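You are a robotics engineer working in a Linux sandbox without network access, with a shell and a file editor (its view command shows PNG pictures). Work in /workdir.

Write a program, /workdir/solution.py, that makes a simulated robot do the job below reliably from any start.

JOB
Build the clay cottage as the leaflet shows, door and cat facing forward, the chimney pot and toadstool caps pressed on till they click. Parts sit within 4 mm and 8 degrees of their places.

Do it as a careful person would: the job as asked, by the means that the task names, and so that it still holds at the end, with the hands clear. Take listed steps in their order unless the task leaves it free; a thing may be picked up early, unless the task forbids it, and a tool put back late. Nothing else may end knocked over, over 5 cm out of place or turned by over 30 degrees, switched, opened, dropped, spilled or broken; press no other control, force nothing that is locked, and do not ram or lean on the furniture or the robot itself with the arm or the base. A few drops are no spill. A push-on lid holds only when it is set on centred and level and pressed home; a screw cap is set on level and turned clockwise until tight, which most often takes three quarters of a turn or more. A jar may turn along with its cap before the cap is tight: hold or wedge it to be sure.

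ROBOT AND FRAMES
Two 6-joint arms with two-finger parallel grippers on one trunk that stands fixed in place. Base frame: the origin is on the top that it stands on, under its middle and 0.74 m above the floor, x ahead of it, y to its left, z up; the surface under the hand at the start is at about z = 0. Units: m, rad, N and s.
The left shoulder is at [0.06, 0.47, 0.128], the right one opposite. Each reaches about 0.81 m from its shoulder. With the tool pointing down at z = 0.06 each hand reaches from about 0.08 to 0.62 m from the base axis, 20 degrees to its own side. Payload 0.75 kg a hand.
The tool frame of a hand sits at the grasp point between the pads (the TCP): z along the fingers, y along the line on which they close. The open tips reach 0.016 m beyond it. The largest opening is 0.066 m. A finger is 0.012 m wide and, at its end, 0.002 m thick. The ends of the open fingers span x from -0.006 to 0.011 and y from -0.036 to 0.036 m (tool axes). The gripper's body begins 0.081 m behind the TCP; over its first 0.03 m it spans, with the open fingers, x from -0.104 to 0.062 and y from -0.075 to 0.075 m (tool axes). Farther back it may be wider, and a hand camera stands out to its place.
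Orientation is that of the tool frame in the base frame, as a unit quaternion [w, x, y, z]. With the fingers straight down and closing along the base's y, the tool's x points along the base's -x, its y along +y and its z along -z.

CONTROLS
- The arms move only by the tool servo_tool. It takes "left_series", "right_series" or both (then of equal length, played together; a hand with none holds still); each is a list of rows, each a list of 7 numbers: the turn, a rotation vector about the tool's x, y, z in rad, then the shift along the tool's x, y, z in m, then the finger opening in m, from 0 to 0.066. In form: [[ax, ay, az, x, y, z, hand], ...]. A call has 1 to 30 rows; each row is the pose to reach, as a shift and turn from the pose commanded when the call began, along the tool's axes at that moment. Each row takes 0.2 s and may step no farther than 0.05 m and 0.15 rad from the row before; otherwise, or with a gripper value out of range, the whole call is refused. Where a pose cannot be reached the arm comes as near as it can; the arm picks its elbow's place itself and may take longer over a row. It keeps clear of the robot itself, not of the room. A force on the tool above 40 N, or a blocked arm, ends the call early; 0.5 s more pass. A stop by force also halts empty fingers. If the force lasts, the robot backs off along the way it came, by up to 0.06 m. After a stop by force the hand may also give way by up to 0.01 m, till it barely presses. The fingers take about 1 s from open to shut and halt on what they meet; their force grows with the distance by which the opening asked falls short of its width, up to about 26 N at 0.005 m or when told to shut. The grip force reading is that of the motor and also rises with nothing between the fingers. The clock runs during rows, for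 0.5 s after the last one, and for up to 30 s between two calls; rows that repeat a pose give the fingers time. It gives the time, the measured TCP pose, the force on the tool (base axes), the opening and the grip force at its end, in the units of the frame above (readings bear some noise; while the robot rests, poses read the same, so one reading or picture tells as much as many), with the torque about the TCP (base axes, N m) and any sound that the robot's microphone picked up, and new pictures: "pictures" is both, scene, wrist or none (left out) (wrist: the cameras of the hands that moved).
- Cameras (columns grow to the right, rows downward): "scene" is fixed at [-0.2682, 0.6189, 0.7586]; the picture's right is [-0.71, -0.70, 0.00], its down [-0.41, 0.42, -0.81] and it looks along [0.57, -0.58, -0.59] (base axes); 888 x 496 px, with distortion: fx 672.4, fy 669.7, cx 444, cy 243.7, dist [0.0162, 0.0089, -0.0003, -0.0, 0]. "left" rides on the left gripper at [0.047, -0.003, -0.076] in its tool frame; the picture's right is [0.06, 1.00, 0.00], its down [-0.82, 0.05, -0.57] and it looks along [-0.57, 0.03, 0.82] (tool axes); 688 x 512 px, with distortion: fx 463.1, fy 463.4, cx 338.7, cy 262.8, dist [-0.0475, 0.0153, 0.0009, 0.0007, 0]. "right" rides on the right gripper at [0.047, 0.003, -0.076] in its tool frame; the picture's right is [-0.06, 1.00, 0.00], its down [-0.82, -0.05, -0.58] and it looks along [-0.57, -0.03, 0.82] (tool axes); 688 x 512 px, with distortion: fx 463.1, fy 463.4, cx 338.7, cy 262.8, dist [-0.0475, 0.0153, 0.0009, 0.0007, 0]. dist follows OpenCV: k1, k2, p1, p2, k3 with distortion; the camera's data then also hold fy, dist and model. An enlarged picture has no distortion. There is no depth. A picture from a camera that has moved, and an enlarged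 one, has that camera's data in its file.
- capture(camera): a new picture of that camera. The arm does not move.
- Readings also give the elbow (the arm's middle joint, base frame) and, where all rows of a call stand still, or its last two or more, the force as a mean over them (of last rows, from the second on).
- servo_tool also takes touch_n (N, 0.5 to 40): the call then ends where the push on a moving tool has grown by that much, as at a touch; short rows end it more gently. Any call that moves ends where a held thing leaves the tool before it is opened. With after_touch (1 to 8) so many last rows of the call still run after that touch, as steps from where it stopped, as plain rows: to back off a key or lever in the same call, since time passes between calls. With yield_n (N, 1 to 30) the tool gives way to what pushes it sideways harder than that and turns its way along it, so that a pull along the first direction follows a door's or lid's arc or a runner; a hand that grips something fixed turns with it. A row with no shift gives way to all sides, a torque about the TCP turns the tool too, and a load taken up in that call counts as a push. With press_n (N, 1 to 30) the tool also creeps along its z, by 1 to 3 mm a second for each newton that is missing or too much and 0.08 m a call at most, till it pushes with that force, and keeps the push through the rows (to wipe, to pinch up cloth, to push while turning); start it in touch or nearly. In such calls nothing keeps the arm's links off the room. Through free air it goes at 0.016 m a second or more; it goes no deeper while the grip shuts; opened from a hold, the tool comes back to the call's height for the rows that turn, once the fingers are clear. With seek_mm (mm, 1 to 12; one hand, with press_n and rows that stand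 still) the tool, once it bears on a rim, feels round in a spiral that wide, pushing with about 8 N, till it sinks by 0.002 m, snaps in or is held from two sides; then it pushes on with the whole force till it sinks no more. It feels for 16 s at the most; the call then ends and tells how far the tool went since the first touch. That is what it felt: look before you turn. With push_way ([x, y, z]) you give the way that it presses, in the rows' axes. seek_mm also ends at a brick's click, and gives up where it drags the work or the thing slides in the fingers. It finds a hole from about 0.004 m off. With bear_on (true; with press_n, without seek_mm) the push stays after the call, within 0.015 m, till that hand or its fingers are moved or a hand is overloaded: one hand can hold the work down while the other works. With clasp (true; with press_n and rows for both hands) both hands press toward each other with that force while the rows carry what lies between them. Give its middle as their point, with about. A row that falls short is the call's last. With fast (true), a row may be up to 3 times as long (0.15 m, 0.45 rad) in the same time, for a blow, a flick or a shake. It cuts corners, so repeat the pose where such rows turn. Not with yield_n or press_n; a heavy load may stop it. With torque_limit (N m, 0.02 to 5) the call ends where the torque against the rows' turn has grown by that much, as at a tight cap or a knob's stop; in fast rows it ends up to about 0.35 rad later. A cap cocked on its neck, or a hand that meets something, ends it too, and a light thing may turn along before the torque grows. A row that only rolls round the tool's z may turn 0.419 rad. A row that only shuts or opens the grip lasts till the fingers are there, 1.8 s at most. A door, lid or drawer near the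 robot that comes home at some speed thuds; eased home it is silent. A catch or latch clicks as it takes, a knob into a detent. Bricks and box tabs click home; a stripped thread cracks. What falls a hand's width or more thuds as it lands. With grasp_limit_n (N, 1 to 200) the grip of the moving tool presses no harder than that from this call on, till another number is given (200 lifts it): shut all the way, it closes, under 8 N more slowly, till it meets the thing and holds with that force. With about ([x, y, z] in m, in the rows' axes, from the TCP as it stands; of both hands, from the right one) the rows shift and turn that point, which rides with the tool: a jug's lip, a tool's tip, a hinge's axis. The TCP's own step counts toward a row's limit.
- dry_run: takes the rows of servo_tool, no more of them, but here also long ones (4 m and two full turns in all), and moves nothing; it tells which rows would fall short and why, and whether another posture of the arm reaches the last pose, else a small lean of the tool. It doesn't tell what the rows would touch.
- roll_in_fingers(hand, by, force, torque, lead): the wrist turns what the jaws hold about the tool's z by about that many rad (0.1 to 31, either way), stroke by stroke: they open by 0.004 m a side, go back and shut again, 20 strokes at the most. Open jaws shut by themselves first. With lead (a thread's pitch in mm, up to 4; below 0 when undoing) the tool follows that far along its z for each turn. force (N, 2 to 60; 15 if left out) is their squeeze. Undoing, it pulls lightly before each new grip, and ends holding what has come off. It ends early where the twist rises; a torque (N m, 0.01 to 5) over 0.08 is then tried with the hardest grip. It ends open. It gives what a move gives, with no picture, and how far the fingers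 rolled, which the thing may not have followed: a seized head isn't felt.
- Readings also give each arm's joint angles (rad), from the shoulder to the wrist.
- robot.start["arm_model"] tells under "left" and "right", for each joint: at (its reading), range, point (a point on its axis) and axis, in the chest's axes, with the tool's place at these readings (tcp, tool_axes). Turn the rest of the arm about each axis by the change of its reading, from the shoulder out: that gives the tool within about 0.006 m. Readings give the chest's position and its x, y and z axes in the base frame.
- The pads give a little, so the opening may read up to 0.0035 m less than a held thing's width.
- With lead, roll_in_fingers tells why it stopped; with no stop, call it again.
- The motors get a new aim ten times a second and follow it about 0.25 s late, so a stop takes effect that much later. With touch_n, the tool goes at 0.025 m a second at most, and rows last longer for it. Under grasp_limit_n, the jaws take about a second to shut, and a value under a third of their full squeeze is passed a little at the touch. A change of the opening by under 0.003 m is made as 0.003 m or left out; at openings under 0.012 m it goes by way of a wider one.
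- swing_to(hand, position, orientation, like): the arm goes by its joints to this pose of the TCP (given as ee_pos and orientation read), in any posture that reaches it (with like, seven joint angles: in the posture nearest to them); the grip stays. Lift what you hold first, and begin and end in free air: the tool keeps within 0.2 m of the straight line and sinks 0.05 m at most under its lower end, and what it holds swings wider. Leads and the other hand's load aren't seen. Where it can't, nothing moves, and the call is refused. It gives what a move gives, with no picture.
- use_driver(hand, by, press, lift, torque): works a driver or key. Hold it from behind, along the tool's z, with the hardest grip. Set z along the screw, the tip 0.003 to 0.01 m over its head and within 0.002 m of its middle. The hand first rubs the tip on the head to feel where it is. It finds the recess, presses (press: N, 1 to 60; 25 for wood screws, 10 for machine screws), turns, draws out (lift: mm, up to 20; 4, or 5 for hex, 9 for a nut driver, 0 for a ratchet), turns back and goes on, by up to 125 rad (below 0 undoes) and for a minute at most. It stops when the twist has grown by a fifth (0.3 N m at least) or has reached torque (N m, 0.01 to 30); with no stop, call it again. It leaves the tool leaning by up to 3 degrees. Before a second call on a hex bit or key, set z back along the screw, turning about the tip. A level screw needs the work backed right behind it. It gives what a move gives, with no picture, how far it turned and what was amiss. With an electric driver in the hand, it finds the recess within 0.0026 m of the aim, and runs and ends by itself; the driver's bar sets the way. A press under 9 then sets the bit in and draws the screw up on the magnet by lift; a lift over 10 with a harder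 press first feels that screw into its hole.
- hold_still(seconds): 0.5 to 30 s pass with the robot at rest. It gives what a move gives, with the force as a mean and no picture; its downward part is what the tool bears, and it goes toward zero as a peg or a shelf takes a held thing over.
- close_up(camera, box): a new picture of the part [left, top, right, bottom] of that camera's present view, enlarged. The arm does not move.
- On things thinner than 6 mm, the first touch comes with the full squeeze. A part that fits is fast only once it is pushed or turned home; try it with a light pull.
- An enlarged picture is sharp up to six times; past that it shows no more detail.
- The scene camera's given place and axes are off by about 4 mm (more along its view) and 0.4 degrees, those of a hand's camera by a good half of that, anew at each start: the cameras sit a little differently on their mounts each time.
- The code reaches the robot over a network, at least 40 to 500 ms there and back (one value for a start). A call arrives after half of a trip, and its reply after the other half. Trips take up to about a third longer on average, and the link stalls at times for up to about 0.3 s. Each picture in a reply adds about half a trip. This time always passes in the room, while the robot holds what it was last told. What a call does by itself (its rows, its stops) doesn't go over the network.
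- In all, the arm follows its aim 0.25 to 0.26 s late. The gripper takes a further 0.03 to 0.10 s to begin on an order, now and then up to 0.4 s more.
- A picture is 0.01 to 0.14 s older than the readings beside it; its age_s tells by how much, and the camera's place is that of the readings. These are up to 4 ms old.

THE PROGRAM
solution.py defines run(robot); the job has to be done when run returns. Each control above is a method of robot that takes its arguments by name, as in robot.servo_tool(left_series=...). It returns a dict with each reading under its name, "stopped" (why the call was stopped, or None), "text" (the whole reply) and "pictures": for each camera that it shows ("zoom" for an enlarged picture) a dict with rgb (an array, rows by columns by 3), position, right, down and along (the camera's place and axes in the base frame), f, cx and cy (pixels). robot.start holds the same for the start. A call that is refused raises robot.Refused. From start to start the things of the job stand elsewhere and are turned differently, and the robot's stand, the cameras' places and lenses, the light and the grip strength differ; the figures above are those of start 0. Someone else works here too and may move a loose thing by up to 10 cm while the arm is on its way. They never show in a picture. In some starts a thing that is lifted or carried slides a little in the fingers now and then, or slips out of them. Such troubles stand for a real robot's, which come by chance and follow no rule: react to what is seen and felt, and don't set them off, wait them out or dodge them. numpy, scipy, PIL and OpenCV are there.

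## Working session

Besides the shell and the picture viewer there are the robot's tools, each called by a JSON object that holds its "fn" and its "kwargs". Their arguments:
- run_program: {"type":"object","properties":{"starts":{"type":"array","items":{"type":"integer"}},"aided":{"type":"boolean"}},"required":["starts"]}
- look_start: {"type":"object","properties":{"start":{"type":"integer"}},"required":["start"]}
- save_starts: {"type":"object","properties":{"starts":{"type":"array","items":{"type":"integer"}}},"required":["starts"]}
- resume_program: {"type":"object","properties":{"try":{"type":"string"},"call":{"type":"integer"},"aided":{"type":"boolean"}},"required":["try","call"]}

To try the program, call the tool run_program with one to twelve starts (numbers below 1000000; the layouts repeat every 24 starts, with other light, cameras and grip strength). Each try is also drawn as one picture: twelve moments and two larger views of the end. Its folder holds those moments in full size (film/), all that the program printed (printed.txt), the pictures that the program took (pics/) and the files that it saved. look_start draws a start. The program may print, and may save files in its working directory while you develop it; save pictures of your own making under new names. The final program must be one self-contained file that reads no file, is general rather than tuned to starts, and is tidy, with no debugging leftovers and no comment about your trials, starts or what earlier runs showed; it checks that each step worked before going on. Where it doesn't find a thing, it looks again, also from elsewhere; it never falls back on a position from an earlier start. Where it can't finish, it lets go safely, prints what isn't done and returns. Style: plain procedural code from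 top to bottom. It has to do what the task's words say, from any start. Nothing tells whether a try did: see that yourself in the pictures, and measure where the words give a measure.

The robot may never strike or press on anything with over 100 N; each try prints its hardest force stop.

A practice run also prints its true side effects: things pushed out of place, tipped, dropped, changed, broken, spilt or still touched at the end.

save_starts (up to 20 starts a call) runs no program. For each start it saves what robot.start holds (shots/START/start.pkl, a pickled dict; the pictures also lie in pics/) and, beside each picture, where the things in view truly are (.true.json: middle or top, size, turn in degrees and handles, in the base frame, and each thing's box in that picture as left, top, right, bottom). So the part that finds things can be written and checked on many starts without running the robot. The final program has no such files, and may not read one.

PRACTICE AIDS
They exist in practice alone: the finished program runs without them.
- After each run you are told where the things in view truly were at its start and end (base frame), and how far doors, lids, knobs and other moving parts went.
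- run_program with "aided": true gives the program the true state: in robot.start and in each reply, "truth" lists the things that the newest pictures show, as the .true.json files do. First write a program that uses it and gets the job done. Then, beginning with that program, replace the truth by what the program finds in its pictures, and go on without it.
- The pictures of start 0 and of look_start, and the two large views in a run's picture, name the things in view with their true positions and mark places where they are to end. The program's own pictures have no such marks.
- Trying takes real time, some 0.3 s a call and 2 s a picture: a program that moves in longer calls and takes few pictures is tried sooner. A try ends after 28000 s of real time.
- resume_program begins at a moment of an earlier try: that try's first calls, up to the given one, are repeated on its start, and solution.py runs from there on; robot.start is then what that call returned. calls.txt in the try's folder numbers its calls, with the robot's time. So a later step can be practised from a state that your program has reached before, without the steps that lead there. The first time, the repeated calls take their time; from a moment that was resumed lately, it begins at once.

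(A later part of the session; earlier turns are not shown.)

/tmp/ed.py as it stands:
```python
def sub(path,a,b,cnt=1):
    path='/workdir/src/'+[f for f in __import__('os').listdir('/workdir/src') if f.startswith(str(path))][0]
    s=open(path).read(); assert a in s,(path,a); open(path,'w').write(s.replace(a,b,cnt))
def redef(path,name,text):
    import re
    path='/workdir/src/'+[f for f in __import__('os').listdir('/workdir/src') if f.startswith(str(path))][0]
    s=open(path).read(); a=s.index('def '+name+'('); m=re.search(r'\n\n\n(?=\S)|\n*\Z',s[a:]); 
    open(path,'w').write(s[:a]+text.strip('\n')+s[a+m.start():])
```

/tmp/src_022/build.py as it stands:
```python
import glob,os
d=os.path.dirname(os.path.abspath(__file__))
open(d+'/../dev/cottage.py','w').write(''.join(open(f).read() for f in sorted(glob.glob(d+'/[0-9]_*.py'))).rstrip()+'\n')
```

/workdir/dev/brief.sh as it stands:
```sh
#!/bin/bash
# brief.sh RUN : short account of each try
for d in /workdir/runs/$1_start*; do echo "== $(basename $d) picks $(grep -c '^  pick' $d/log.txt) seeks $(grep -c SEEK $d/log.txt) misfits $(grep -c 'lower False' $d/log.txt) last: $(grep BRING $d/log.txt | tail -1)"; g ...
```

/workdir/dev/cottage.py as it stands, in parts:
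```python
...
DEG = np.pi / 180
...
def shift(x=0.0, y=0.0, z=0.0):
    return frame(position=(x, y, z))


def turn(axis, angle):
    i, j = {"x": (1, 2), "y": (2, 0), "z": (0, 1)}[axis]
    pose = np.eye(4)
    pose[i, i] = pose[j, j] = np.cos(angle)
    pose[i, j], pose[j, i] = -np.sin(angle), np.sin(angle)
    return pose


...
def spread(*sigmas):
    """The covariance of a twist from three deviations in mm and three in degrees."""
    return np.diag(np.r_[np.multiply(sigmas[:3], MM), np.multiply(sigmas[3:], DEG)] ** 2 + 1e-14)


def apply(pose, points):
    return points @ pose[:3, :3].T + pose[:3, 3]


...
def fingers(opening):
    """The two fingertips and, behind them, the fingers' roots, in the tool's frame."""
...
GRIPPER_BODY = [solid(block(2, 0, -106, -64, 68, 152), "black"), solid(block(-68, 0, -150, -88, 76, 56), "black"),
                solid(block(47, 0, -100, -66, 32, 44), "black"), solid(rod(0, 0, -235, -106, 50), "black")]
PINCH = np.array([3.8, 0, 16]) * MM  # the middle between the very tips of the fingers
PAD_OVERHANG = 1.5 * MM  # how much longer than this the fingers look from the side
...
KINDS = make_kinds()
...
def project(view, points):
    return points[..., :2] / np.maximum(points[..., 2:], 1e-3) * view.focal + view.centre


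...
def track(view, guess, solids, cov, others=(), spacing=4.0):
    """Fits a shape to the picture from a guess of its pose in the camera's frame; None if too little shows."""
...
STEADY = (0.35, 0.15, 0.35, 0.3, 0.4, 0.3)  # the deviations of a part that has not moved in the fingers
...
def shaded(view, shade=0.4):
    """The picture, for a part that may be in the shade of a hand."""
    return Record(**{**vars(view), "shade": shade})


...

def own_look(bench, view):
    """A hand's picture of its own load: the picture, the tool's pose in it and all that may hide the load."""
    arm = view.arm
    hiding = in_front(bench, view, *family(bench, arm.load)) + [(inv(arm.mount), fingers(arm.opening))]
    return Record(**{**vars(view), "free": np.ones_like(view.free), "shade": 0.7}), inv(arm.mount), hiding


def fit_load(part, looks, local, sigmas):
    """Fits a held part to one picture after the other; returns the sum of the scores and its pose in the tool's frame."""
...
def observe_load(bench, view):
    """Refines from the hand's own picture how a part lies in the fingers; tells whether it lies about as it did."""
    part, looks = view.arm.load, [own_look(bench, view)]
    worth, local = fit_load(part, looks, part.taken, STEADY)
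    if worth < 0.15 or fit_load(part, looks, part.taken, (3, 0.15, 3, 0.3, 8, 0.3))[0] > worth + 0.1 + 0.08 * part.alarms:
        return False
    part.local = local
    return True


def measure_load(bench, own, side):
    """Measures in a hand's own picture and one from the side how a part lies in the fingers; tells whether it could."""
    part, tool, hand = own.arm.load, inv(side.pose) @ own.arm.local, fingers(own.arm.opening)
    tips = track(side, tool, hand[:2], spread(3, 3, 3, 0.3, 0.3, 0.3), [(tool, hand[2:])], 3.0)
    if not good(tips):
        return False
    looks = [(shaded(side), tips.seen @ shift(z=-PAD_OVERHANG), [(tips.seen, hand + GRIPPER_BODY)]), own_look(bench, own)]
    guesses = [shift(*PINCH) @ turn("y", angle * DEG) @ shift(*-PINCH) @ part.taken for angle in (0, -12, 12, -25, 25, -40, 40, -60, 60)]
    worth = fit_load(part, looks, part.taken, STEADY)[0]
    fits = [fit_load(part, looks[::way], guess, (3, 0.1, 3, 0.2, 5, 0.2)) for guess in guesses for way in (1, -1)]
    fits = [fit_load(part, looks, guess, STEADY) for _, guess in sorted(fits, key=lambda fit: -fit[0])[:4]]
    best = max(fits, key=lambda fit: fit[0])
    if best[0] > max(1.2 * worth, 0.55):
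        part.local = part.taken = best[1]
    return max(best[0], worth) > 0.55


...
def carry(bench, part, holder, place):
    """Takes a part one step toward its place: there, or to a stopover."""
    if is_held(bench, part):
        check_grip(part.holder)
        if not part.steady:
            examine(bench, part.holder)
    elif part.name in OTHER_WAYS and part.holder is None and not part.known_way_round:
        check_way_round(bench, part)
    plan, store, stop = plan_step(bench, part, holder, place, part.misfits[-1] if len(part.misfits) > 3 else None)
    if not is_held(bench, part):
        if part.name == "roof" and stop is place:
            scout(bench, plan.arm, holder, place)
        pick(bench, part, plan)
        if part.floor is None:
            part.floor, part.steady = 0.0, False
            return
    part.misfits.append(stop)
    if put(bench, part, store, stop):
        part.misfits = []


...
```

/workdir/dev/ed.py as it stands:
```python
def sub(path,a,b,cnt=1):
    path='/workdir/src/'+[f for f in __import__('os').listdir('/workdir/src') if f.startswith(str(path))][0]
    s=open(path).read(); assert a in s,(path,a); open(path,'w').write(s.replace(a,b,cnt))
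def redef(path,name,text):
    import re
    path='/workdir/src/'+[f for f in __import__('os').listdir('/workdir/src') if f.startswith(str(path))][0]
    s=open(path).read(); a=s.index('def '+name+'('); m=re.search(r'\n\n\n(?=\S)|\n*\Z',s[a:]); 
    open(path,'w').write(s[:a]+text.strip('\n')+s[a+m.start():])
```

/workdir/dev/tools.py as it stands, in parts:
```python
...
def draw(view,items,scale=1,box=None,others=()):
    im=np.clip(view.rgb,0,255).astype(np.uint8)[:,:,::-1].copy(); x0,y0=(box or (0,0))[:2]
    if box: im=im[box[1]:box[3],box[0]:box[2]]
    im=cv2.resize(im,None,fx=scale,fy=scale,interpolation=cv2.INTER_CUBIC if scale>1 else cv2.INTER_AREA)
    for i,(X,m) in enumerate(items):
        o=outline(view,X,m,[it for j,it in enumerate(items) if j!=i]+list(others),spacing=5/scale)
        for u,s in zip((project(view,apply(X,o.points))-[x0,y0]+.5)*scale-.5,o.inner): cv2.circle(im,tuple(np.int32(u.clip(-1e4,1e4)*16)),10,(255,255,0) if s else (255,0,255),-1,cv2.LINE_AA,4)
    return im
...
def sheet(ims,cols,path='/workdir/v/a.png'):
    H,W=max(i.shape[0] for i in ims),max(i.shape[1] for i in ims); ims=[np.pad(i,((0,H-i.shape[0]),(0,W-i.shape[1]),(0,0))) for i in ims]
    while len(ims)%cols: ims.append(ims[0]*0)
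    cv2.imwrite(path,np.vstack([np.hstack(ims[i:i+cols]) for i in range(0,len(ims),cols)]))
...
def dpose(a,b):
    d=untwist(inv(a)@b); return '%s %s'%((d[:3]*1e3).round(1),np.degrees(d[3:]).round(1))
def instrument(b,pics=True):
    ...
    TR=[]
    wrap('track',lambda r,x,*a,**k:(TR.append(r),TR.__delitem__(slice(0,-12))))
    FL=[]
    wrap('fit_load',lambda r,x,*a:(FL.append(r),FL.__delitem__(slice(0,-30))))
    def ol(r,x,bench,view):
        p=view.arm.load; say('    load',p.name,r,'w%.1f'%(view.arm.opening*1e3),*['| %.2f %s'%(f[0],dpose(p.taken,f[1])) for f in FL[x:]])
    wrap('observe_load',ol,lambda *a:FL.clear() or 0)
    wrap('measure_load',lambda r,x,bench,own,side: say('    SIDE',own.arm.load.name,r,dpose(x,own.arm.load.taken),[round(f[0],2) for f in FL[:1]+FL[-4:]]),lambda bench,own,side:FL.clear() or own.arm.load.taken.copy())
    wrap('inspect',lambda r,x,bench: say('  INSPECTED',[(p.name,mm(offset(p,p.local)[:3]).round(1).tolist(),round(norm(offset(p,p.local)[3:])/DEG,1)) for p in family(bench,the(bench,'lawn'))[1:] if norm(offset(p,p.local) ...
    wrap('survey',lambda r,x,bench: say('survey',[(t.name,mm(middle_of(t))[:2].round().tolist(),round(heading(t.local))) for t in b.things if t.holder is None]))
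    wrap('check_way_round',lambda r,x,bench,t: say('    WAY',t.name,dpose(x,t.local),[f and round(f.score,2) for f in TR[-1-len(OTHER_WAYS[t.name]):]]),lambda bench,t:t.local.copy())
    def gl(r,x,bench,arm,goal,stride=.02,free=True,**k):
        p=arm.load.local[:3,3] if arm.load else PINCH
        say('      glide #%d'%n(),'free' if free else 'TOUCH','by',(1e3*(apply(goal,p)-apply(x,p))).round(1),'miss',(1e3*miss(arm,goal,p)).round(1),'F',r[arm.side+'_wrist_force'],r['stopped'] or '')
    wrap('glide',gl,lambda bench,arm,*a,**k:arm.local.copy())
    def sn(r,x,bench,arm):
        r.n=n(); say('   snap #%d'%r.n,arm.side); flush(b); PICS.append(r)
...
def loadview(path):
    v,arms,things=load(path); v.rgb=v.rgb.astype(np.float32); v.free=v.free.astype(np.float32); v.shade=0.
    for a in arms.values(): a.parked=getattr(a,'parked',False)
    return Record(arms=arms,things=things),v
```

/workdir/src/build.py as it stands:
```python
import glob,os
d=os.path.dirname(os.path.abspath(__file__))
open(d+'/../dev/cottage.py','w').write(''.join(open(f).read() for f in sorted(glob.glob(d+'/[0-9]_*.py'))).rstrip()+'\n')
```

View /workdir/v/a.png

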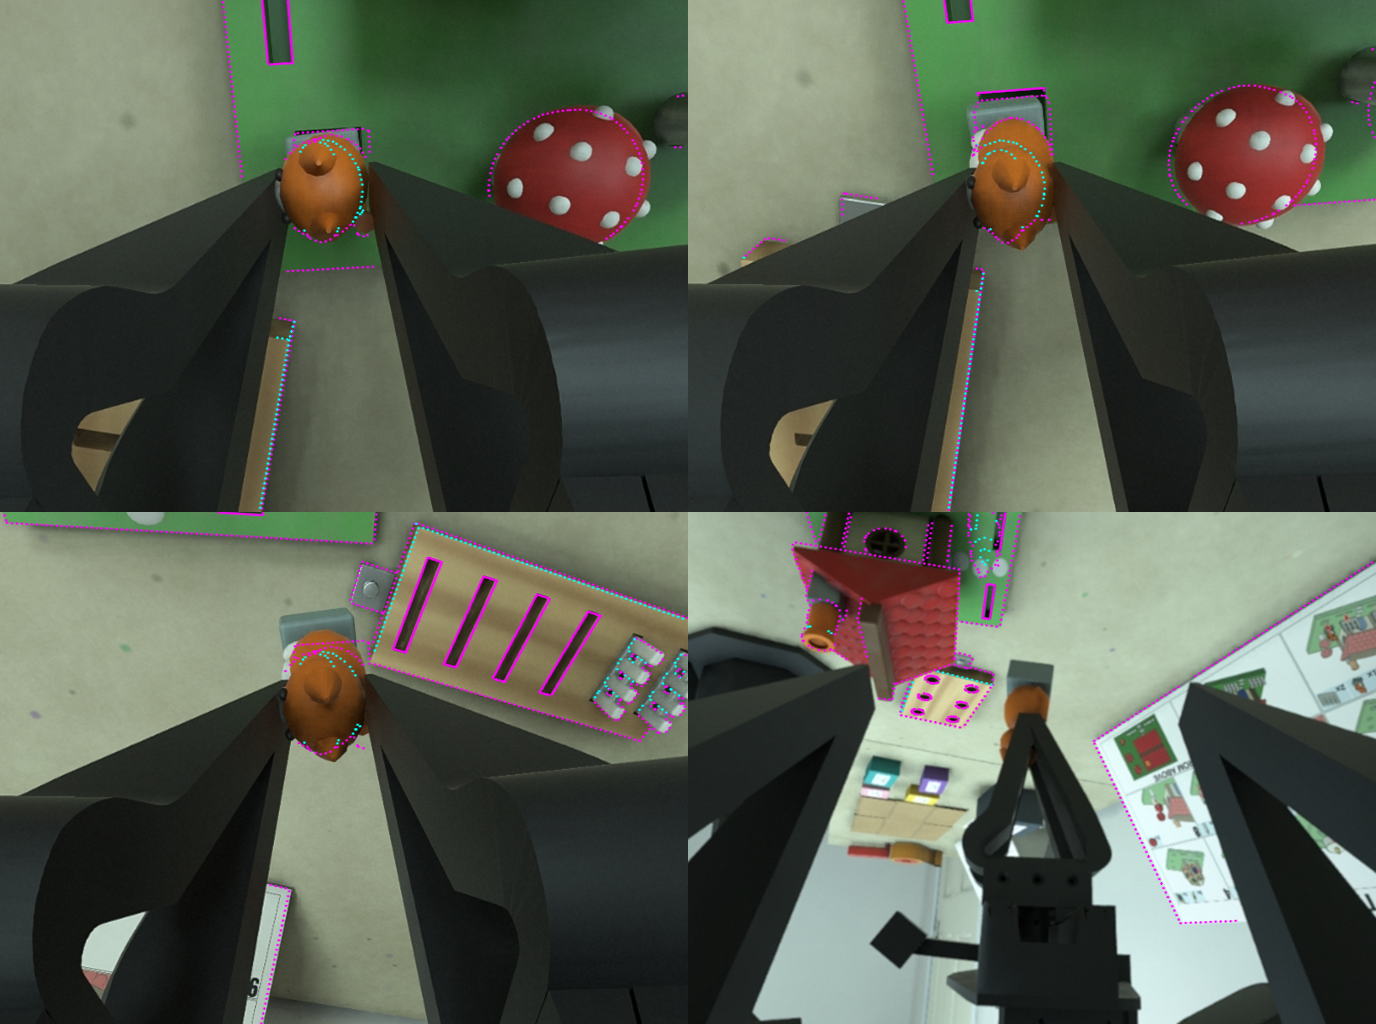

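```bash
cd /workdir; cat > /tmp/t.py <<'E'
import sys; sys.path.insert(0,'/workdir/dev')
from tools import *
def ml(bench,own,side,sig):
    part, tool, hand = own.arm.load, inv(side.pose) @ own.arm.local, fingers(own.arm.opening)
    tips = track(side, tool, hand[:2], spread(3, 3, 3, 0.3, 0.3, 0.3), [(tool, hand[2:])], 3.0)
    looks = [(shaded(side), tips.seen @ shift(z=-PAD_OVERHANG), [(tips.seen, hand + GRIPPER_BODY)]), own_look(bench, own)]
    guesses = [shift(*PINCH) @ turn("y", angle * DEG) @ shift(*-PINCH) @ part.taken for angle in (0, -12, 12, -25, 25, -40, 40, -60, 60)]
    worth = fit_load(part, looks, part.taken, STEADY)[0]
    fits = [fit_load(part, looks[::way], guess, sig) for guess in guesses for way in (1, -1)]
    fits = [fit_load(part, looks, guess, STEADY) for _, guess in sorted(fits, key=lambda fit: -fit[0])[:4]]
    print('  ',sig,'%.2f'%worth,*['| %.2f %s'%(f[0],dpose(part.taken,f[1])) for f in fits[:3]])
    return looks,max(fits,key=lambda f:f[0])[1]
ims=[]
for o,s in ((709,710),(739,740),(843,844),(893,894)):
    b,v=loadview('runs/034_start69/ov/%d.pkl'%o); b2,sv=loadview('runs/034_start69/ov/%d.pkl'%s); print(o)
    for sig in ((3, 0.1, 3, 0.2, 5, 0.2),(3,1,3,2,5,7),(3,1.5,3,3,5,10)): looks,L=ml(b,v,sv,sig)
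    ims.append(draw(looks[1][0],[(looks[1][1]@L,KINDS['cat'].solids)],2.2,(250,70,410,270)))
    c=project(sv,apply(looks[0][1]@L,KINDS['cat'].centre)).astype(int); ims.append(draw(looks[0][0],[(looks[0][1]@L,KINDS['cat'].solids)],3.3,(c[0]-50,c[1]-66,c[0]+50,c[1]+66)))
sheet(ims,4)
for o in (684,688,691,821,825,828,945,949,952):
    b,v=loadview('runs/034_start69/ov/%d.pkl'%o); p=v.arm.load; looks=[own_look(b,v)]
    print(o,*['| %.2f %s'%(f[0],dpose(p.taken,f[1])) for f in [fit_load(p,looks,p.taken,s) for s in (STEADY,(3,.15,3,.3,8,.3),(3,1,3,2,8,7))]])
E
python3 /tmp/t.py
```

```text
709
   (3, 0.1, 3, 0.2, 5, 0.2) 0.00 | 0.61 [-9.1 -0.8 -3.4] [-1.  12.4  0.5] | 0.60 [-9.1 -0.8 -3.4] [-1.  12.4  0.4] | 0.59 [-9.  -0.5 -3.3] [-0.7 12.4  0.3]
   (3, 1, 3, 2, 5, 7) 0.00 | 0.79 [-8.8 -3.4 -1.2] [-6.5 13.1  3.4] | 0.80 [-8.9 -3.5 -1.2] [-6.6 13.2  3.1] | 0.80 [-8.9 -3.4 -1.3] [-6.5 13.2  3.5]
   (3, 1.5, 3, 3, 5, 10) 0.00 | 0.79 [-8.9 -3.5 -1.3] [-6.6 13.2  3.2] | 0.78 [-8.9 -3.5 -1.4] [-6.6 13.2  3.3] | 0.79 [-8.9 -3.5 -1.4] [-6.6 13.2  3.3]
739
   (3, 0.1, 3, 0.2, 5, 0.2) 0.32 | 0.56 [-3.9 -0.6  0.5] [-0.3  5.2  0.5] | 0.56 [-3.9 -0.6  0.6] [-0.3  5.2  0.5] | 0.55 [-3.9 -0.5  0.5] [-0.3  5.3  0.5]
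   (3, 1, 3, 2, 5, 7) 0.32 | 0.79 [-3.3 -2.6  2. ] [-5.3  5.4 10. ] | 0.78 [-3.3 -2.6  2. ] [-5.3  5.4 10. ] | 0.76 [-3.3 -2.5  2.1] [-5.1  5.4 10.4]
   (3, 1.5, 3, 3, 5, 10) 0.32 | 0.79 [-3.3 -2.6  2. ] [-5.3  5.4 10. ] | 0.78 [-3.3 -2.7  1.9] [-5.3  5.4 10. ] | 0.78 [-3.3 -2.6  2. ] [-5.3  5.4 10. ]
843
   (3, 0.1, 3, 0.2, 5, 0.2) 0.48 | 0.56 [ 0.4  1.4 -0.4] [2.1 0.7 0.4] | 0.57 [ 0.4  1.4 -0.4] [2.1 0.7 0.3] | 0.53 [ 0.5  1.7 -0.6] [2.6 0.6 0.3]
   (3, 1, 3, 2, 5, 7) 0.48 | 0.91 [-0.1  0.2  0.7] [ 0.2  0.6 16.6] | 0.93 [-0.3  0.1  0.7] [ 0.2  0.9 16.6] | 0.93 [-0.2  0.1  0.7] [ 0.2  0.8 16.6]
   (3, 1.5, 3, 3, 5, 10) 0.48 | 0.93 [-0.2  0.1  0.7] [ 0.2  0.8 16.6] | 0.92 [-0.3  0.1  0.7] [ 0.2  0.9 16.6] | 0.92 [-0.3  0.1  0.7] [ 0.2  0.9 16.6]
893
   (3, 0.1, 3, 0.2, 5, 0.2) 0.54 | 0.60 [0.1 0.6 0.3] [ 1.3 -0.1  0.3] | 0.60 [0.1 0.7 0.3] [ 1.4 -0.1  0.3] | 0.58 [0.1 0.6 0.3] [ 1.3 -0.1  0.3]
   (3, 1, 3, 2, 5, 7) 0.54 | 0.90 [-0.5 -0.6  1.1] [-0.6  0.2 13.8] | 0.90 [-0.5 -0.6  1.2] [-0.6  0.2 14. ] | 0.91 [-0.6 -0.6  1.1] [-0.6  0.4 13.9]
   (3, 1.5, 3, 3, 5, 10) 0.54 | 0.91 [-0.5 -0.6  1.2] [-0.6  0.2 14.1] | 0.90 [-0.6 -0.6  1.1] [-0.6  0.4 14. ] | 0.90 [-0.5 -0.6  1.2] [-0.6  0.2 14.1]
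684 | 0.22 [-0.3  0.2 -0.5] [-0.7 -0.2  0.1] | 0.29 [-0.6  0.2 -3.5] [-0.4  0.5  0.1] | 0.41 [-0.1 -1.8  1.2] [-4.5 -0.7  4.3]
688 | 0.22 [-0.3  0.3 -0.5] [-0.8 -0.2  0.1] | 0.31 [-0.6  0.2 -3.8] [-0.4  0.5  0. ] | 0.41 [ 0.2 -1.3  0.7] [-3.7 -1.1  4.3]
691 | 0.24 [-0.2  0.4 -0.5] [-0.7 -0.4  0.1] | 0.29 [-0.3  0.2 -3.7] [-0.4  0.   0.1] | 0.45 [ 0.1 -1.5  0.5] [-4.  -1.   4.2]
821 | 0.41 [0.  0.2 0.7] [0.  0.2 0.2] | 0.42 [0.1 0.1 1.3] [-0.2  0.2  0.2] | 0.43 [ 0.1 -0.   1.5] [-0.4  0.1  1.3]
825 | 0.41 [ 0.  -0.   0.6] [-0.2  0.2  0.2] | 0.44 [ 0.  -0.2  1.4] [-0.6  0.2  0.2] | 0.47 [-0.  -0.3  1.4] [-0.8  0.3  1.4]
828 | 0.24 [0.2 0.3 0.1] [0.3 0.5 0.1] | 0.27 [ 0.1 -2.3  5.7] [-5.2  0.3  0. ] | 0.35 [0.4 0.9 0.4] [ 1.3 -0.2 11.6]
945 | 0.43 [0.  0.1 0.8] [-0.   0.2  0. ] | 0.44 [0.1 0.1 1.7] [-0.3  0.2  0. ] | 0.43 [-0.   0.1  1.8] [-0.3  0.4  0.1]
949 | 0.42 [ 0.  -0.1  0.8] [-0.3  0.2  0.1] | 0.46 [ 0.  -0.1  1.6] [-0.5  0.3  0.1] | 0.46 [-0.4 -0.1  1.7] [-0.5  0.8  0.1]
952 | 0.42 [ 0.  -0.2  0.7] [-0.4  0.2  0.1] | 0.43 [ 0.  -0.2  1.4] [-0.7  0.2  0.1] | 0.45 [-0.4 -0.3  1.6] [-0.8  0.8  0.1]
```

```bash
cd /workdir; python3 - <<'E'
import sys; sys.path.insert(0,'dev')
from ed import *
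sub(5,'''def own_look(''','''def slippage(part):
    """The deviations of a part that has slid in the fingers. The cat's round body also rolls between them."""
    return (3, 1, 3, 2, 7, 7) if part.name == "cat" else (3, 0.12, 3, 0.25, 7, 0.25)


def own_look(''')
sub(5,'(3, 0.15, 3, 0.3, 8, 0.3))[0]','slippage(part))[0]')
sub(5,'guess, (3, 0.1, 3, 0.2, 5, 0.2))','guess, slippage(part))')
sub(8,'len(part.misfits) > 3','len(part.misfits) > 2')
E
python3 src/build.py; grep -B12 -A12 "TROUBLE #1013" runs/034_start69/log.txt | cut -c1-140;  grep -B6 -A16 "TROUBLE #32 " runs/034_start69/log.txt runs/034_start67/log.txt -h | cut -c1-140 | grep -v "glide"; grep -h -B4 -A12 "TROUBLE #32 " runs/034_start69/log.txt | grep -c .; ls runs/034_start69/ov | grep "^101"
```

```text
   snap #1006 right
    load fence True w43.2 | 0.39 [-0.  -0.5  0.3] [-0.3 -0.1  0.1] | 0.39 [-0.  -0.5  0.4] [-0.3 -0.1  0.1]
  put fence #1006 t=1768
   snap #1010 right
    load fence True w43.2 | 0.45 [ 0.  -0.4  0.2] [-0.  -0.1  0. ] | 0.45 [-0.  -0.4  0.3] [-0.1 -0.1  0. ]
    obs lawn s0.44 n281 sh0.35 [ 0.1 -0.4  0.1] [-0.   0.2  0.1] 
      glide #1011 free by [-0.9 -0.1 -6. ] miss [ 0.3  0.1 -0. ] F [0.6, 0.9, 1.6] 
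      glide #1012 free by [ -0.3  -0.1 -23.1] miss [ 0.8  0.  -0.3] F [0.3, -0.1, 3.0] 
   snap #1013 right
    load fence True w43.2 | 0.44 [-0.  -0.4  0.2] [-0.  -0.1  0. ] | 0.45 [-0.  -0.4  0.2] [-0.  -0.1  0. ]
    obs lawn s0.26 n713 sh0.08 [0.  0.2 0.8] [0.5 0.4 0.1] 
    obs lawn s0.26 n713 sh0.08 [0.1 0.2 0.8] [0.5 0.4 0.1] (7, 6)
 TROUBLE #1013 the lawn is not where it was
      glide #1014 TOUCH by [ 0.  0. 45.] miss [ 0.3 -0.8 -1.9] F [1.3, 0.4, -3.4] 
BRING ['fence'] #1014
  find lawn #1014 t=1781
   snap #1016 right
 plan fence right cost 2.8 grip 40.0 to lawn [ 16. -62.   5.] cpu 0.1
  put fence #1016 t=1784
   snap #1019 right
    load fence True w43.2 | 0.45 [ 0.  -0.4  0.2] [-0.1 -0.1  0.1] | 0.45 [ 0.  -0.4  0.3] [-0.1 -0.1  0.1]
    obs lawn s0.43 n280 sh0.35 [1.1 0.8 0.5] [ 0.2 -0.1  0.3] 
      glide #1020 free by [-1.5  0.1 -6. ] miss [ 1.5  0.2 -1. ] F [-0.1, 0.6, 1.7] 
      glide #1021 free by [-1.5 -0.2  9. ] miss [ 0.8 -1.  -1. ] F [1.9, 1.0, -3.8] 
      glide #1022 free by [-0.8  1.  -7. ] miss [1.5 0.4 1.2] F [0.7, 0.0, 1.3] 
BRING ['light'] #30
 plan light left cost 2.5 grip 0.0 to None [145.  45.   0.] cpu 19.0
  pick light #30 t=37
   snap #32 left
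    obs light s0.01 n141 sh1.00 [ 0.9 -0.4  0. ] [-0. -0.  0.] 
    obs light s0.01 n141 sh1.00 [ 1.7 -1.4  0. ] [-0. -0. -0.] (7, 6)
 TROUBLE #32 the light is not where it was
BRING ['light'] #33
  find light #33 t=72
   snap #35 left
   snap #37 left
   snap #39 left
   snap #41 left
 plan light left cost 2.4 grip 0.0 to None [145.  45.   0.] cpu 18.6
  pick light #41 t=83
   snap #43 left
    obs light s0.45 n144 sh1.00 [0.3 0.5 1.7] [0.1 0.6 0.5] 
--
BRING ['light'] #30
 plan light right cost 9.7 grip 10.0 to lawn [-25.  15.   5.] cpu 2.5
  pick light #30 t=49
   snap #32 right
    obs light s0.02 n141 sh1.00 [ 0.2  1.1 -0. ] [ 0. -0.  0.] 
    obs light s0.03 n142 sh1.00 [ 1.1  2.8 -0. ] [0.  0.  0.2] (7, 6)
 TROUBLE #32 the light is not where it was
BRING ['light'] #33
  find light #33 t=85
   snap #35 right
   snap #37 right
   snap #39 right
   snap #41 right
 plan light left cost 10.7 grip 20.0 to lawn [-25.  15.   5.] cpu 1.7
  pick light #41 t=100
   snap #44 left
    obs light s0.40 n145 sh1.00 [-0.4 -2.2  0.3] [-0.1  0.1  0. ] 
17
1010.pkl
1013.pkl
1016.pkl
1019.pkl
```

{"fn": "run_program", "kwargs": {"starts": [93,94,85,72,73,74,75,76]}}

```text
start 93: the program ran to its end; ended at 1425 s after 746 calls; force stops 0; side effects: none; picture: runs/035_start93/film.png
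truly, at the start (base frame, m): cottage lawn middle [0.188, -0.143, 0.008], turned 104.0 degrees; blue door wall middle [0.265, 0.004, 0.039], turned 0.0 degrees; window wall middle [0.265, 0.039, 0.039], turned 0.0 degrees; window wall middle [0.265, 0.073, 0.039], turned 0.0 degrees; window wall middle [0.265, 0.107, 0.039], turned 0.0 degrees; corner log middle [0.246, -0.346, 0.039], turned -90.0 degrees; corner log middle [0.246, -0.39, 0.039], turned -90.0 degrees; corner log middle [0.294, -0.346, 0.039], turned -90.0 degrees; corner log middle [0.294, -0.39, 0.039], turned -90.0 degrees; cottage roof middle [0.538, 0.144, 0.028], turned 179.0 degrees; toadstool stem middle [0.368, -0.366, 0.023], turned 172.0 degrees; toadstool stem middle [0.419, -0.472, 0.023], turned 179.0 degrees; picket fence middle [0.265, 0.141, 0.024], turned 0.0 degrees; cat figure middle [0.167, -0.393, 0.026], turned 67.0 degrees; chimney pot middle [0.385, -0.318, 0.009], turned -116.0 degrees; toadstool cap middle [0.373, -0.172, 0.009], turned 12.0 degrees
truly, at the end (base frame, m): cottage lawn middle [0.188, -0.144, 0.008], turned 104.0 degrees; battery tea light middle [0.18, -0.172, 0.023], turned 158.0 degrees; blue door wall middle [0.216, -0.163, 0.039], turned 104.0 degrees; window wall middle [0.144, -0.18, 0.039], turned 104.0 degrees; window wall middle [0.171, -0.137, 0.039], turned 14.0 degrees; corner log middle [0.136, -0.145, 0.039], turned -47.0 degrees; corner log middle [0.206, -0.128, 0.039], turned -122.0 degrees; cottage roof middle [0.18, -0.172, 0.094], turned 103.0 degrees; toadstool stem middle [0.167, -0.074, 0.028], turned 173.0 degrees; toadstool stem middle [0.125, -0.097, 0.028], turned 44.0 degrees; picket fence middle [0.245, -0.113, 0.024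], turned 104.0 degrees; picket fence middle [0.264, -0.193, 0.024], turned 104.0 degrees; cat figure middle [0.222, -0.066, 0.031], turned 104.0 degrees; chimney pot middle [0.143, -0.144, 0.12], turned -165.0 degrees; toadstool cap middle [0.125, -0.097, 0.052], turned -5.0 degrees; toadstool cap middle [0.167, -0.074, 0.052], turned -137.0 degrees
The cottage is built.
calls 746 clock 1424.8

start 94: the program ran to its end; ended at 1214 s after 736 calls; force stops 0; side effects: none; picture: runs/035_start94/film.png
truly, at the start (base frame, m): cottage lawn middle [0.147, -0.13, 0.008], turned -92.0 degrees; battery tea light middle [0.096, 0.041, 0.018], turned 139.0 degrees; blue door wall middle [0.215, 0.054, 0.039], turned 0.0 degrees; window wall middle [0.215, 0.089, 0.039], turned 0.0 degrees; window wall middle [0.215, 0.123, 0.039], turned 0.0 degrees; window wall middle [0.215, 0.157, 0.039], turned 0.0 degrees; corner log middle [0.196, -0.296, 0.039], turned -90.0 degrees; corner log middle [0.196, -0.34, 0.039], turned -90.0 degrees; corner log middle [0.244, -0.296, 0.039], turned -90.0 degrees; corner log middle [0.244, -0.34, 0.039], turned -90.0 degrees; cottage roof middle [0.342, 0.278, 0.028], turned 104.0 degrees; toadstool stem middle [0.355, -0.255, 0.023], turned 73.0 degrees; toadstool stem middle [0.398, -0.405, 0.023], turned -26.0 degrees; picket fence middle [0.215, 0.225, 0.024], turned 0.0 degrees; picket fence middle [0.215, 0.191, 0.024], turned 0.0 degrees; cat figure middle [0.404, -0.274, 0.026], turned 65.0 degrees
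truly, at the end (base frame, m): cottage lawn middle [0.147, -0.13, 0.008], turned -92.0 degrees; battery tea light middle [0.163, -0.105, 0.023], turned 174.0 degrees; blue door wall middle [0.124, -0.104, 0.039], turned -92.0 degrees; window wall middle [0.164, -0.069, 0.039], turned -2.0 degrees; window wall middle [0.162, -0.141, 0.039], turned -2.0 degrees; corner log middle [0.201, -0.07, 0.039], turned -47.0 degrees; corner log middle [0.129, -0.068, 0.039], turned -123.0 degrees; corner log middle [0.126, -0.14, 0.039], turned -106.0 degrees; cottage roof middle [0.163, -0.105, 0.094], turned -92.0 degrees; picket fence middle [0.084, -0.143, 0.024], turned -92.0 degrees; picket fence middle [0.087, -0.061, 0.024], turned 88.0 degrees; cat figure middle [0.095, -0.196, 0.031], turned -92.0 degrees; chimney pot middle [0.191, -0.142, 0.12], turned 73.0 degrees; toadstool cap middle [0.148, -0.202, 0.052], turned -115.0 degrees; toadstool cap middle [0.195, -0.191, 0.052], turned 125.0 degrees; orange t-shirt middle [0.288, 0.585, 0.022], its own corners (two of the hem, then the upper outer ends) [[0.338, 0.608, 0.003], [0.284, 0.579, 0.002], [0.256, 0.647, 0.001], [0.332, 0.47, 0.002]], the middle of its top edge [0.243, 0.55, 0.002], 22% lying open
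The cottage is built.
calls 736 clock 1213.9

start 85: the program ran to its end; ended at 1320 s after 782 calls; force stops 0; side effects: none; picture: runs/035_start85/film.png
truly, at the start (base frame, m): cottage lawn middle [0.365, -0.159, 0.008], turned 43.0 degrees; battery tea light middle [0.385, 0.146, 0.018], turned 100.0 degrees; blue door wall middle [0.265, 0.004, 0.039], turned 0.0 degrees; window wall middle [0.265, 0.039, 0.039], turned 0.0 degrees; window wall middle [0.265, 0.073, 0.039], turned 0.0 degrees; window wall middle [0.265, 0.107, 0.039], turned 0.0 degrees; corner log middle [0.246, -0.346, 0.039], turned -90.0 degrees; corner log middle [0.246, -0.39, 0.039], turned -90.0 degrees; corner log middle [0.294, -0.346, 0.039], turned -90.0 degrees; corner log middle [0.294, -0.39, 0.039], turned -90.0 degrees; cottage roof middle [0.525, 0.261, 0.028], turned -134.0 degrees; toadstool stem middle [0.348, -0.406, 0.023], turned -86.0 degrees; toadstool stem middle [0.417, -0.337, 0.023], turned 18.0 degrees; picket fence middle [0.265, 0.175, 0.024], turned 0.0 degrees; picket fence middle [0.265, 0.141, 0.024], turned 0.0 degrees; cat figure middle [0.295, -0.517, 0.026], turned -112.0 degrees
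truly, at the end (base frame, m): cottage lawn middle [0.365, -0.159, 0.008], turned 43.0 degrees; battery tea light middle [0.337, -0.165, 0.023], turned 8.0 degrees; blue door wall middle [0.362, -0.194, 0.039], turned 43.0 degrees; window wall middle [0.311, -0.139, 0.039], turned 43.0 degrees; window wall middle [0.31, -0.19, 0.039], turned 133.0 degrees; window wall middle [0.363, -0.141, 0.039], turned 133.0 degrees; corner log middle [0.286, -0.164, 0.039], turned -61.0 degrees; corner log middle [0.335, -0.217, 0.039], turned -107.0 degrees; corner log middle [0.338, -0.115, 0.039], turned -34.0 degrees; corner log middle [0.387, -0.167, 0.039], turned -167.0 degrees; cottage roof middle [0.336, -0.165, 0.094], turned 44.0 degrees; toadstool stem middle [0.414, -0.107, 0.028], turned 116.0 degrees; toadstool stem middle [0.374, -0.082, 0.028], turned -33.0 degrees; picket fence middle [0.419, -0.193, 0.024], turned 43.0 degrees; picket fence middle [0.359, -0.25, 0.024], turned 43.0 degrees; cat figure middle [0.449, -0.149, 0.031], turned 44.0 degrees
The cottage is built.
calls 782 clock 1319.9

start 72: the program ran to its end; ended at 1648 s after 774 calls; force stops 0; side effects: none; picture: runs/035_start72/film.png
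truly, at the start (base frame, m): cottage lawn middle [0.162, -0.131, 0.008], turned 13.0 degrees; battery tea light middle [0.14, 0.02, 0.018], turned 72.0 degrees; blue door wall middle [0.215, 0.004, 0.039], turned 0.0 degrees; window wall middle [0.215, 0.039, 0.039], turned 0.0 degrees; window wall middle [0.215, 0.073, 0.039], turned 0.0 degrees; window wall middle [0.215, 0.107, 0.039], turned 0.0 degrees; corner log middle [0.196, -0.346, 0.039], turned -90.0 degrees; corner log middle [0.196, -0.39, 0.039], turned -90.0 degrees; corner log middle [0.244, -0.346, 0.039], turned -90.0 degrees; corner log middle [0.244, -0.39, 0.039], turned -90.0 degrees; cottage roof middle [0.383, 0.071, 0.028], turned -69.0 degrees; toadstool stem middle [0.392, -0.391, 0.023], turned 164.0 degrees; toadstool stem middle [0.221, -0.26, 0.023], turned 39.0 degrees; picket fence middle [0.215, 0.175, 0.024], turned 0.0 degrees; picket fence middle [0.215, 0.141, 0.024], turned 0.0 degrees; cat figure middle [0.329, -0.238, 0.026], turned 105.0 degrees
truly, at the end (base frame, m): cottage lawn middle [0.162, -0.131, 0.008], turned 13.0 degrees; battery tea light middle [0.135, -0.122, 0.023], turned 177.0 degrees; window wall middle [0.126, -0.087, 0.039], turned 13.0 degrees; window wall middle [0.1, -0.13, 0.039], turned -77.0 degrees; window wall middle [0.17, -0.114, 0.039], turned -77.0 degrees; corner log middle [0.091, -0.096, 0.039], turned -2.0 degrees; corner log middle [0.108, -0.166, 0.039], turned -61.0 degrees; corner log middle [0.161, -0.079, 0.039], turned -63.0 degrees; corner log middle [0.177, -0.15, 0.039], turned -110.0 degrees; cottage roof middle [0.134, -0.123, 0.094], turned 13.0 degrees; toadstool stem middle [0.209, -0.069, 0.028], turned 102.0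 degrees; toadstool stem middle [0.232, -0.111, 0.028], turned 62.0 degrees; cat figure middle [0.24, -0.165, 0.031], turned 14.0 degrees; chimney pot middle [0.162, -0.086, 0.12], turned 63.0 degrees; toadstool cap middle [0.209, -0.069, 0.052], turned -100.0 degrees; toadstool cap middle [0.232, -0.111, 0.052], turned -65.0 degrees
The cottage is built.
calls 774 clock 1647.4

start 73: the program ran to its end; ended at 1196 s after 728 calls; force stops 0; side effects: none; picture: runs/035_start73/film.png
truly, at the start (base frame, m): cottage lawn middle [0.335, -0.112, 0.008], turned -101.0 degrees; battery tea light middle [0.099, 0.131, 0.018], turned 47.0 degrees; blue door wall middle [0.215, 0.054, 0.039], turned 0.0 degrees; window wall middle [0.215, 0.089, 0.039], turned 0.0 degrees; window wall middle [0.215, 0.123, 0.039], turned 0.0 degrees; window wall middle [0.215, 0.157, 0.039], turned 0.0 degrees; corner log middle [0.196, -0.296, 0.039], turned -90.0 degrees; corner log middle [0.196, -0.34, 0.039], turned -90.0 degrees; corner log middle [0.244, -0.296, 0.039], turned -90.0 degrees; corner log middle [0.244, -0.34, 0.039], turned -90.0 degrees; cottage roof middle [0.35, 0.252, 0.028], turned 146.0 degrees; toadstool stem middle [0.329, -0.249, 0.023], turned 116.0 degrees; toadstool stem middle [0.256, -0.444, 0.023], turned -103.0 degrees; picket fence middle [0.215, 0.225, 0.024], turned 0.0 degrees; picket fence middle [0.215, 0.191, 0.024], turned 0.0 degrees; cat figure middle [0.021, -0.147, 0.026], turned 128.0 degrees
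truly, at the end (base frame, m): cottage lawn middle [0.335, -0.113, 0.008], turned -101.0 degrees; blue door wall middle [0.318, -0.084, 0.039], turned -101.0 degrees; window wall middle [0.361, -0.055, 0.039], turned -11.0 degrees; corner log middle [0.396, -0.062, 0.039], turned -26.0 degrees; corner log middle [0.326, -0.048, 0.039], turned -56.0 degrees; corner log middle [0.312, -0.12, 0.039], turned -131.0 degrees; cottage roof middle [0.354, -0.091, 0.094], turned -101.0 degrees; toadstool stem middle [0.325, -0.184, 0.028], turned -105.0 degrees; picket fence middle [0.271, -0.116, 0.024], turned 79.0 degrees; picket fence middle [0.287, -0.036, 0.024], turned -101.0 degrees; cat figure middle [0.273, -0.169, 0.031], turned -100.0 degrees; chimney pot middle [0.377, -0.132, 0.12], turned -81.0 degrees; toadstool cap middle [0.325, -0.184, 0.052], turned 82.0 degrees; toadstool cap middle [0.372, -0.181, 0.052], turned -112.0 degrees; button box middle [0.275, -0.651, 0.014], turned -85.0 degrees; magnet box middle [0.18, -0.651, 0.015], turned -94.0 degrees
The cottage is built.
calls 728 clock 1196.4

start 74: the program ran to its end; ended at 1194 s after 755 calls; force stops 0; side effects: none; picture: runs/035_start74/film.png
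truly, at the start (base frame, m): cottage lawn middle [0.267, -0.117, 0.008], turned -86.0 degrees; battery tea light middle [0.349, 0.202, 0.018], turned 86.0 degrees; blue door wall middle [0.215, 0.054, 0.039], turned 0.0 degrees; window wall middle [0.215, 0.089, 0.039], turned 0.0 degrees; window wall middle [0.215, 0.123, 0.039], turned 0.0 degrees; window wall middle [0.215, 0.157, 0.039], turned 0.0 degrees; corner log middle [0.196, -0.296, 0.039], turned -90.0 degrees; corner log middle [0.196, -0.34, 0.039], turned -90.0 degrees; corner log middle [0.244, -0.296, 0.039], turned -90.0 degrees; corner log middle [0.244, -0.34, 0.039], turned -90.0 degrees; cottage roof middle [0.355, 0.063, 0.028], turned -78.0 degrees; toadstool stem middle [-0.01, -0.246, 0.023], turned 115.0 degrees; toadstool stem middle [0.406, -0.223, 0.023], turned -111.0 degrees; picket fence middle [0.215, 0.225, 0.024], turned 0.0 degrees; picket fence middle [0.215, 0.191, 0.024], turned 0.0 degrees; cat figure middle [0.332, -0.32, 0.026], turned -19.0 degrees
truly, at the end (base frame, m): cottage lawn middle [0.267, -0.117, 0.008], turned -86.0 degrees; battery tea light middle [0.279, -0.091, 0.023], turned 170.0 degrees; blue door wall middle [0.243, -0.093, 0.039], turned -86.0 degrees; window wall middle [0.316, -0.089, 0.039], turned -86.0 degrees; window wall middle [0.277, -0.055, 0.039], turned 4.0 degrees; window wall middle [0.282, -0.127, 0.039], turned 4.0 degrees; corner log middle [0.313, -0.053, 0.039], turned -41.0 degrees; corner log middle [0.242, -0.057, 0.039], turned -116.0 degrees; corner log middle [0.247, -0.13, 0.039], turned -116.0 degrees; cottage roof middle [0.28, -0.092, 0.094], turned -86.0 degrees; toadstool stem middle [0.275, -0.189, 0.028],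 turned 166.0 degrees; picket fence middle [0.206, -0.137, 0.024], turned -86.0 degrees; picket fence middle [0.201, -0.055, 0.024], turned -86.0 degrees; cat figure middle [0.221, -0.188, 0.031], turned -86.0 degrees; chimney pot middle [0.312, -0.126, 0.12], turned 79.0 degrees; toadstool cap middle [0.275, -0.189, 0.052], turned -62.0 degrees
The cottage is built.
calls 755 clock 1193.6

start 75: the program ran to its end; ended at 1227 s after 728 calls; force stops 0; side effects: none; picture: runs/035_start75/film.png
truly, at the start (base frame, m): cottage lawn middle [0.295, -0.11, 0.008], turned -7.0 degrees; battery tea light middle [0.424, 0.264, 0.018], turned 67.0 degrees; blue door wall middle [0.265, 0.054, 0.039], turned 0.0 degrees; window wall middle [0.265, 0.089, 0.039], turned 0.0 degrees; window wall middle [0.265, 0.123, 0.039], turned 0.0 degrees; window wall middle [0.265, 0.157, 0.039], turned 0.0 degrees; corner log middle [0.246, -0.296, 0.039], turned -90.0 degrees; corner log middle [0.246, -0.34, 0.039], turned -90.0 degrees; corner log middle [0.294, -0.296, 0.039], turned -90.0 degrees; corner log middle [0.294, -0.34, 0.039], turned -90.0 degrees; cottage roof middle [0.38, 0.072, 0.028], turned -100.0 degrees; toadstool stem middle [0.446, -0.393, 0.023], turned 143.0 degrees; toadstool stem middle [0.355, -0.256, 0.023], turned -140.0 degrees; picket fence middle [0.265, 0.225, 0.024], turned 0.0 degrees; picket fence middle [0.265, 0.191, 0.024], turned 0.0 degrees; cat figure middle [0.061, -0.252, 0.026], turned -126.0 degrees
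truly, at the end (base frame, m): cottage lawn middle [0.295, -0.11, 0.008], turned -7.0 degrees; battery tea light middle [0.272, -0.092, 0.023], turned 27.0 degrees; blue door wall middle [0.267, -0.129, 0.039], turned -7.0 degrees; window wall middle [0.276, -0.056, 0.039], turned -7.0 degrees; window wall middle [0.236, -0.087, 0.039], turned -97.0 degrees; window wall middle [0.307, -0.096, 0.039], turned -97.0 degrees; corner log middle [0.241, -0.052, 0.039], turned 8.0 degrees; corner log middle [0.232, -0.122, 0.039], turned -113.0 degrees; corner log middle [0.312, -0.06, 0.039], turned -54.0 degrees; corner log middle [0.302, -0.132, 0.039], turned -143.0 degrees; cottage roof middle [0.272, -0.091, 0.094], turned -7.0 degrees; toadstool stem middle [0.361, -0.068, 0.028], turned -145.0 degrees; toadstool stem middle [0.367, -0.115, 0.028], turned 38.0 degrees; picket fence middle [0.303, -0.173, 0.024], turned -7.0 degrees; picket fence middle [0.221, -0.163, 0.024], turned -7.0 degrees; cat figure middle [0.355, -0.169, 0.031], turned -7.0 degrees
The cottage is built.
calls 728 clock 1226.5

start 76: the program ran to its end; ended at 1285 s after 824 calls; force stops 0; side effects: none; picture: runs/035_start76/film.png
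truly, at the start (base frame, m): cottage lawn middle [0.31, -0.127, 0.008], turned -74.0 degrees; battery tea light middle [0.032, 0.167, 0.018], turned 60.0 degrees; blue door wall middle [0.215, 0.054, 0.039], turned 0.0 degrees; window wall middle [0.215, 0.089, 0.039], turned 0.0 degrees; window wall middle [0.215, 0.123, 0.039], turned 0.0 degrees; window wall middle [0.215, 0.157, 0.039], turned 0.0 degrees; corner log middle [0.196, -0.296, 0.039], turned -90.0 degrees; corner log middle [0.196, -0.34, 0.039], turned -90.0 degrees; corner log middle [0.244, -0.296, 0.039], turned -90.0 degrees; corner log middle [0.244, -0.34, 0.039], turned -90.0 degrees; cottage roof middle [0.472, 0.22, 0.028], turned 151.0 degrees; toadstool stem middle [0.354, -0.412, 0.023], turned -175.0 degrees; toadstool stem middle [0.381, -0.276, 0.023], turned 43.0 degrees; picket fence middle [0.215, 0.225, 0.024], turned 0.0 degrees; picket fence middle [0.215, 0.191, 0.024], turned 0.0 degrees; cat figure middle [0.164, -0.187, 0.026], turned -27.0 degrees
truly, at the end (base frame, m): cottage lawn middle [0.31, -0.127, 0.008], turned -74.0 degrees; battery tea light middle [0.318, -0.098, 0.023], turned -1.0 degrees; blue door wall middle [0.282, -0.11, 0.039], turned -74.0 degrees; window wall middle [0.307, -0.065, 0.039], turned 16.0 degrees; window wall middle [0.327, -0.134, 0.039], turned 16.0 degrees; corner log middle [0.342, -0.055, 0.039], turned -44.0 degrees; corner log middle [0.273, -0.074, 0.039], turned -119.0 degrees; corner log middle [0.293, -0.144, 0.039], turned -104.0 degrees; cottage roof middle [0.317, -0.1, 0.094], turned -74.0 degrees; picket fence middle [0.255, -0.16, 0.024], turned -74.0 degrees; picket fence middle [0.232, -0.081, 0.024], turned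 -74.0 degrees; cat figure middle [0.281, -0.206, 0.031], turned -74.0 degrees; chimney pot middle [0.356, -0.126, 0.12], turned -74.0 degrees; toadstool cap middle [0.334, -0.195, 0.052], turned 161.0 degrees; orange t-shirt middle [0.288, 0.585, 0.022], its own corners (two of the hem, then the upper outer ends) [[0.338, 0.608, 0.003], [0.284, 0.579, 0.002], [0.256, 0.647, 0.001], [0.332, 0.47, 0.002]], the middle of its top edge [0.243, 0.55, 0.002], 22% lying open; button box middle [0.275, -0.651, 0.014], turned -85.0 degrees
The cottage is built.
calls 824 clock 1285.0
```

```bash
cd /workdir; bash dev/brief.sh 035 500 | grep -v "^$\|^The cottage\|^calls"; for d in runs/03[345]_*; do echo -n "$(grep -c "heard: snap" $d/log.txt)"; done; echo; grep -h INSPECTED runs/035_*/log.txt | cut -c1-120 | sed 's/  INSPECTED//' | tr '\n' ' ' | cut -c1-1500
```

```text
== 035_start72 picks 22 seeks 1 misfits 1 last: BRING ['fence'] #739
== 035_start73 picks 21 seeks 0 misfits 0 last: BRING ['fence'] #687
== 035_start74 picks 20 seeks 1 misfits 1 last: BRING ['fence'] #716
== 035_start75 picks 20 seeks 0 misfits 0 last: BRING ['fence'] #685
#77 light has left fingers;  find light #80 t=151;
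== 035_start76 picks 25 seeks 0 misfits 0 last: BRING ['fence'] #785
== 035_start85 picks 22 seeks 1 misfits 0 last: BRING ['fence'] #744
#219 door may have slid in fingers;
== 035_start93 picks 23 seeks 0 misfits 0 last: BRING ['fence'] #711
#59 light is not where it was;  find light #60 t=132;#656 cat may have slid in fingers;
== 035_start94 picks 21 seeks 0 misfits 0 last: BRING ['fence'] #697
333333333333330333333333
 []  [('roof', [-0.1, -0.7, -1.3], np.float64(0.8))]  [('roof', [0.1, -0.8, -1.4], np.float64(1.1))]  []  [('roof', [-0.4, -0.3, -1.6], np.float64(0.4))]  [('roof', [-0.6, -0.5, -1.9], np.float64(0.5))]  []  [('roof', [1.3, 0.2, -1.5], np.float64(0.6))]  [('roof', [1.3, 0.6, -2.0], np.float64(0.5))]  [('light', [0.4, 0.2, -2.7], np.float64(0.3))]  [('roof', [-0.1, 0.4, -1.4], np.float64(0.7)), ('light', [0.4, 0.2, -2.7], np.float64(0.3))]  [('roof', [-0.2, 0.6, -1.8], np.float64(0.6)), ('light', [0.4, 0.2, -2.7], np.float64(0.3))]  []  [('roof', [0.1, -0.6, -1.7], np.float64(0.4))]  [('roof', [0.0, -0.6, -2.1], np.float64(0.6))]  []  [('roof', [-0.2, 0.2, -1.6], np.float64(0.3))]  [('roof', [-0.3, 0.4, -1.9], np.float64(0.2))]  []  [('roof', [-0.8, -0.4, -1.6], np.float64(0.3))]  [('roof', [-0.9, -0.3, -1.9], np.float64(0.3))]  []  [('roof', [-0.3, -0.4, -1.5], np.float64(0.6))]  [('roof', [-0.6, -0.3, -1.9], np.float64(0.6))] 
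```

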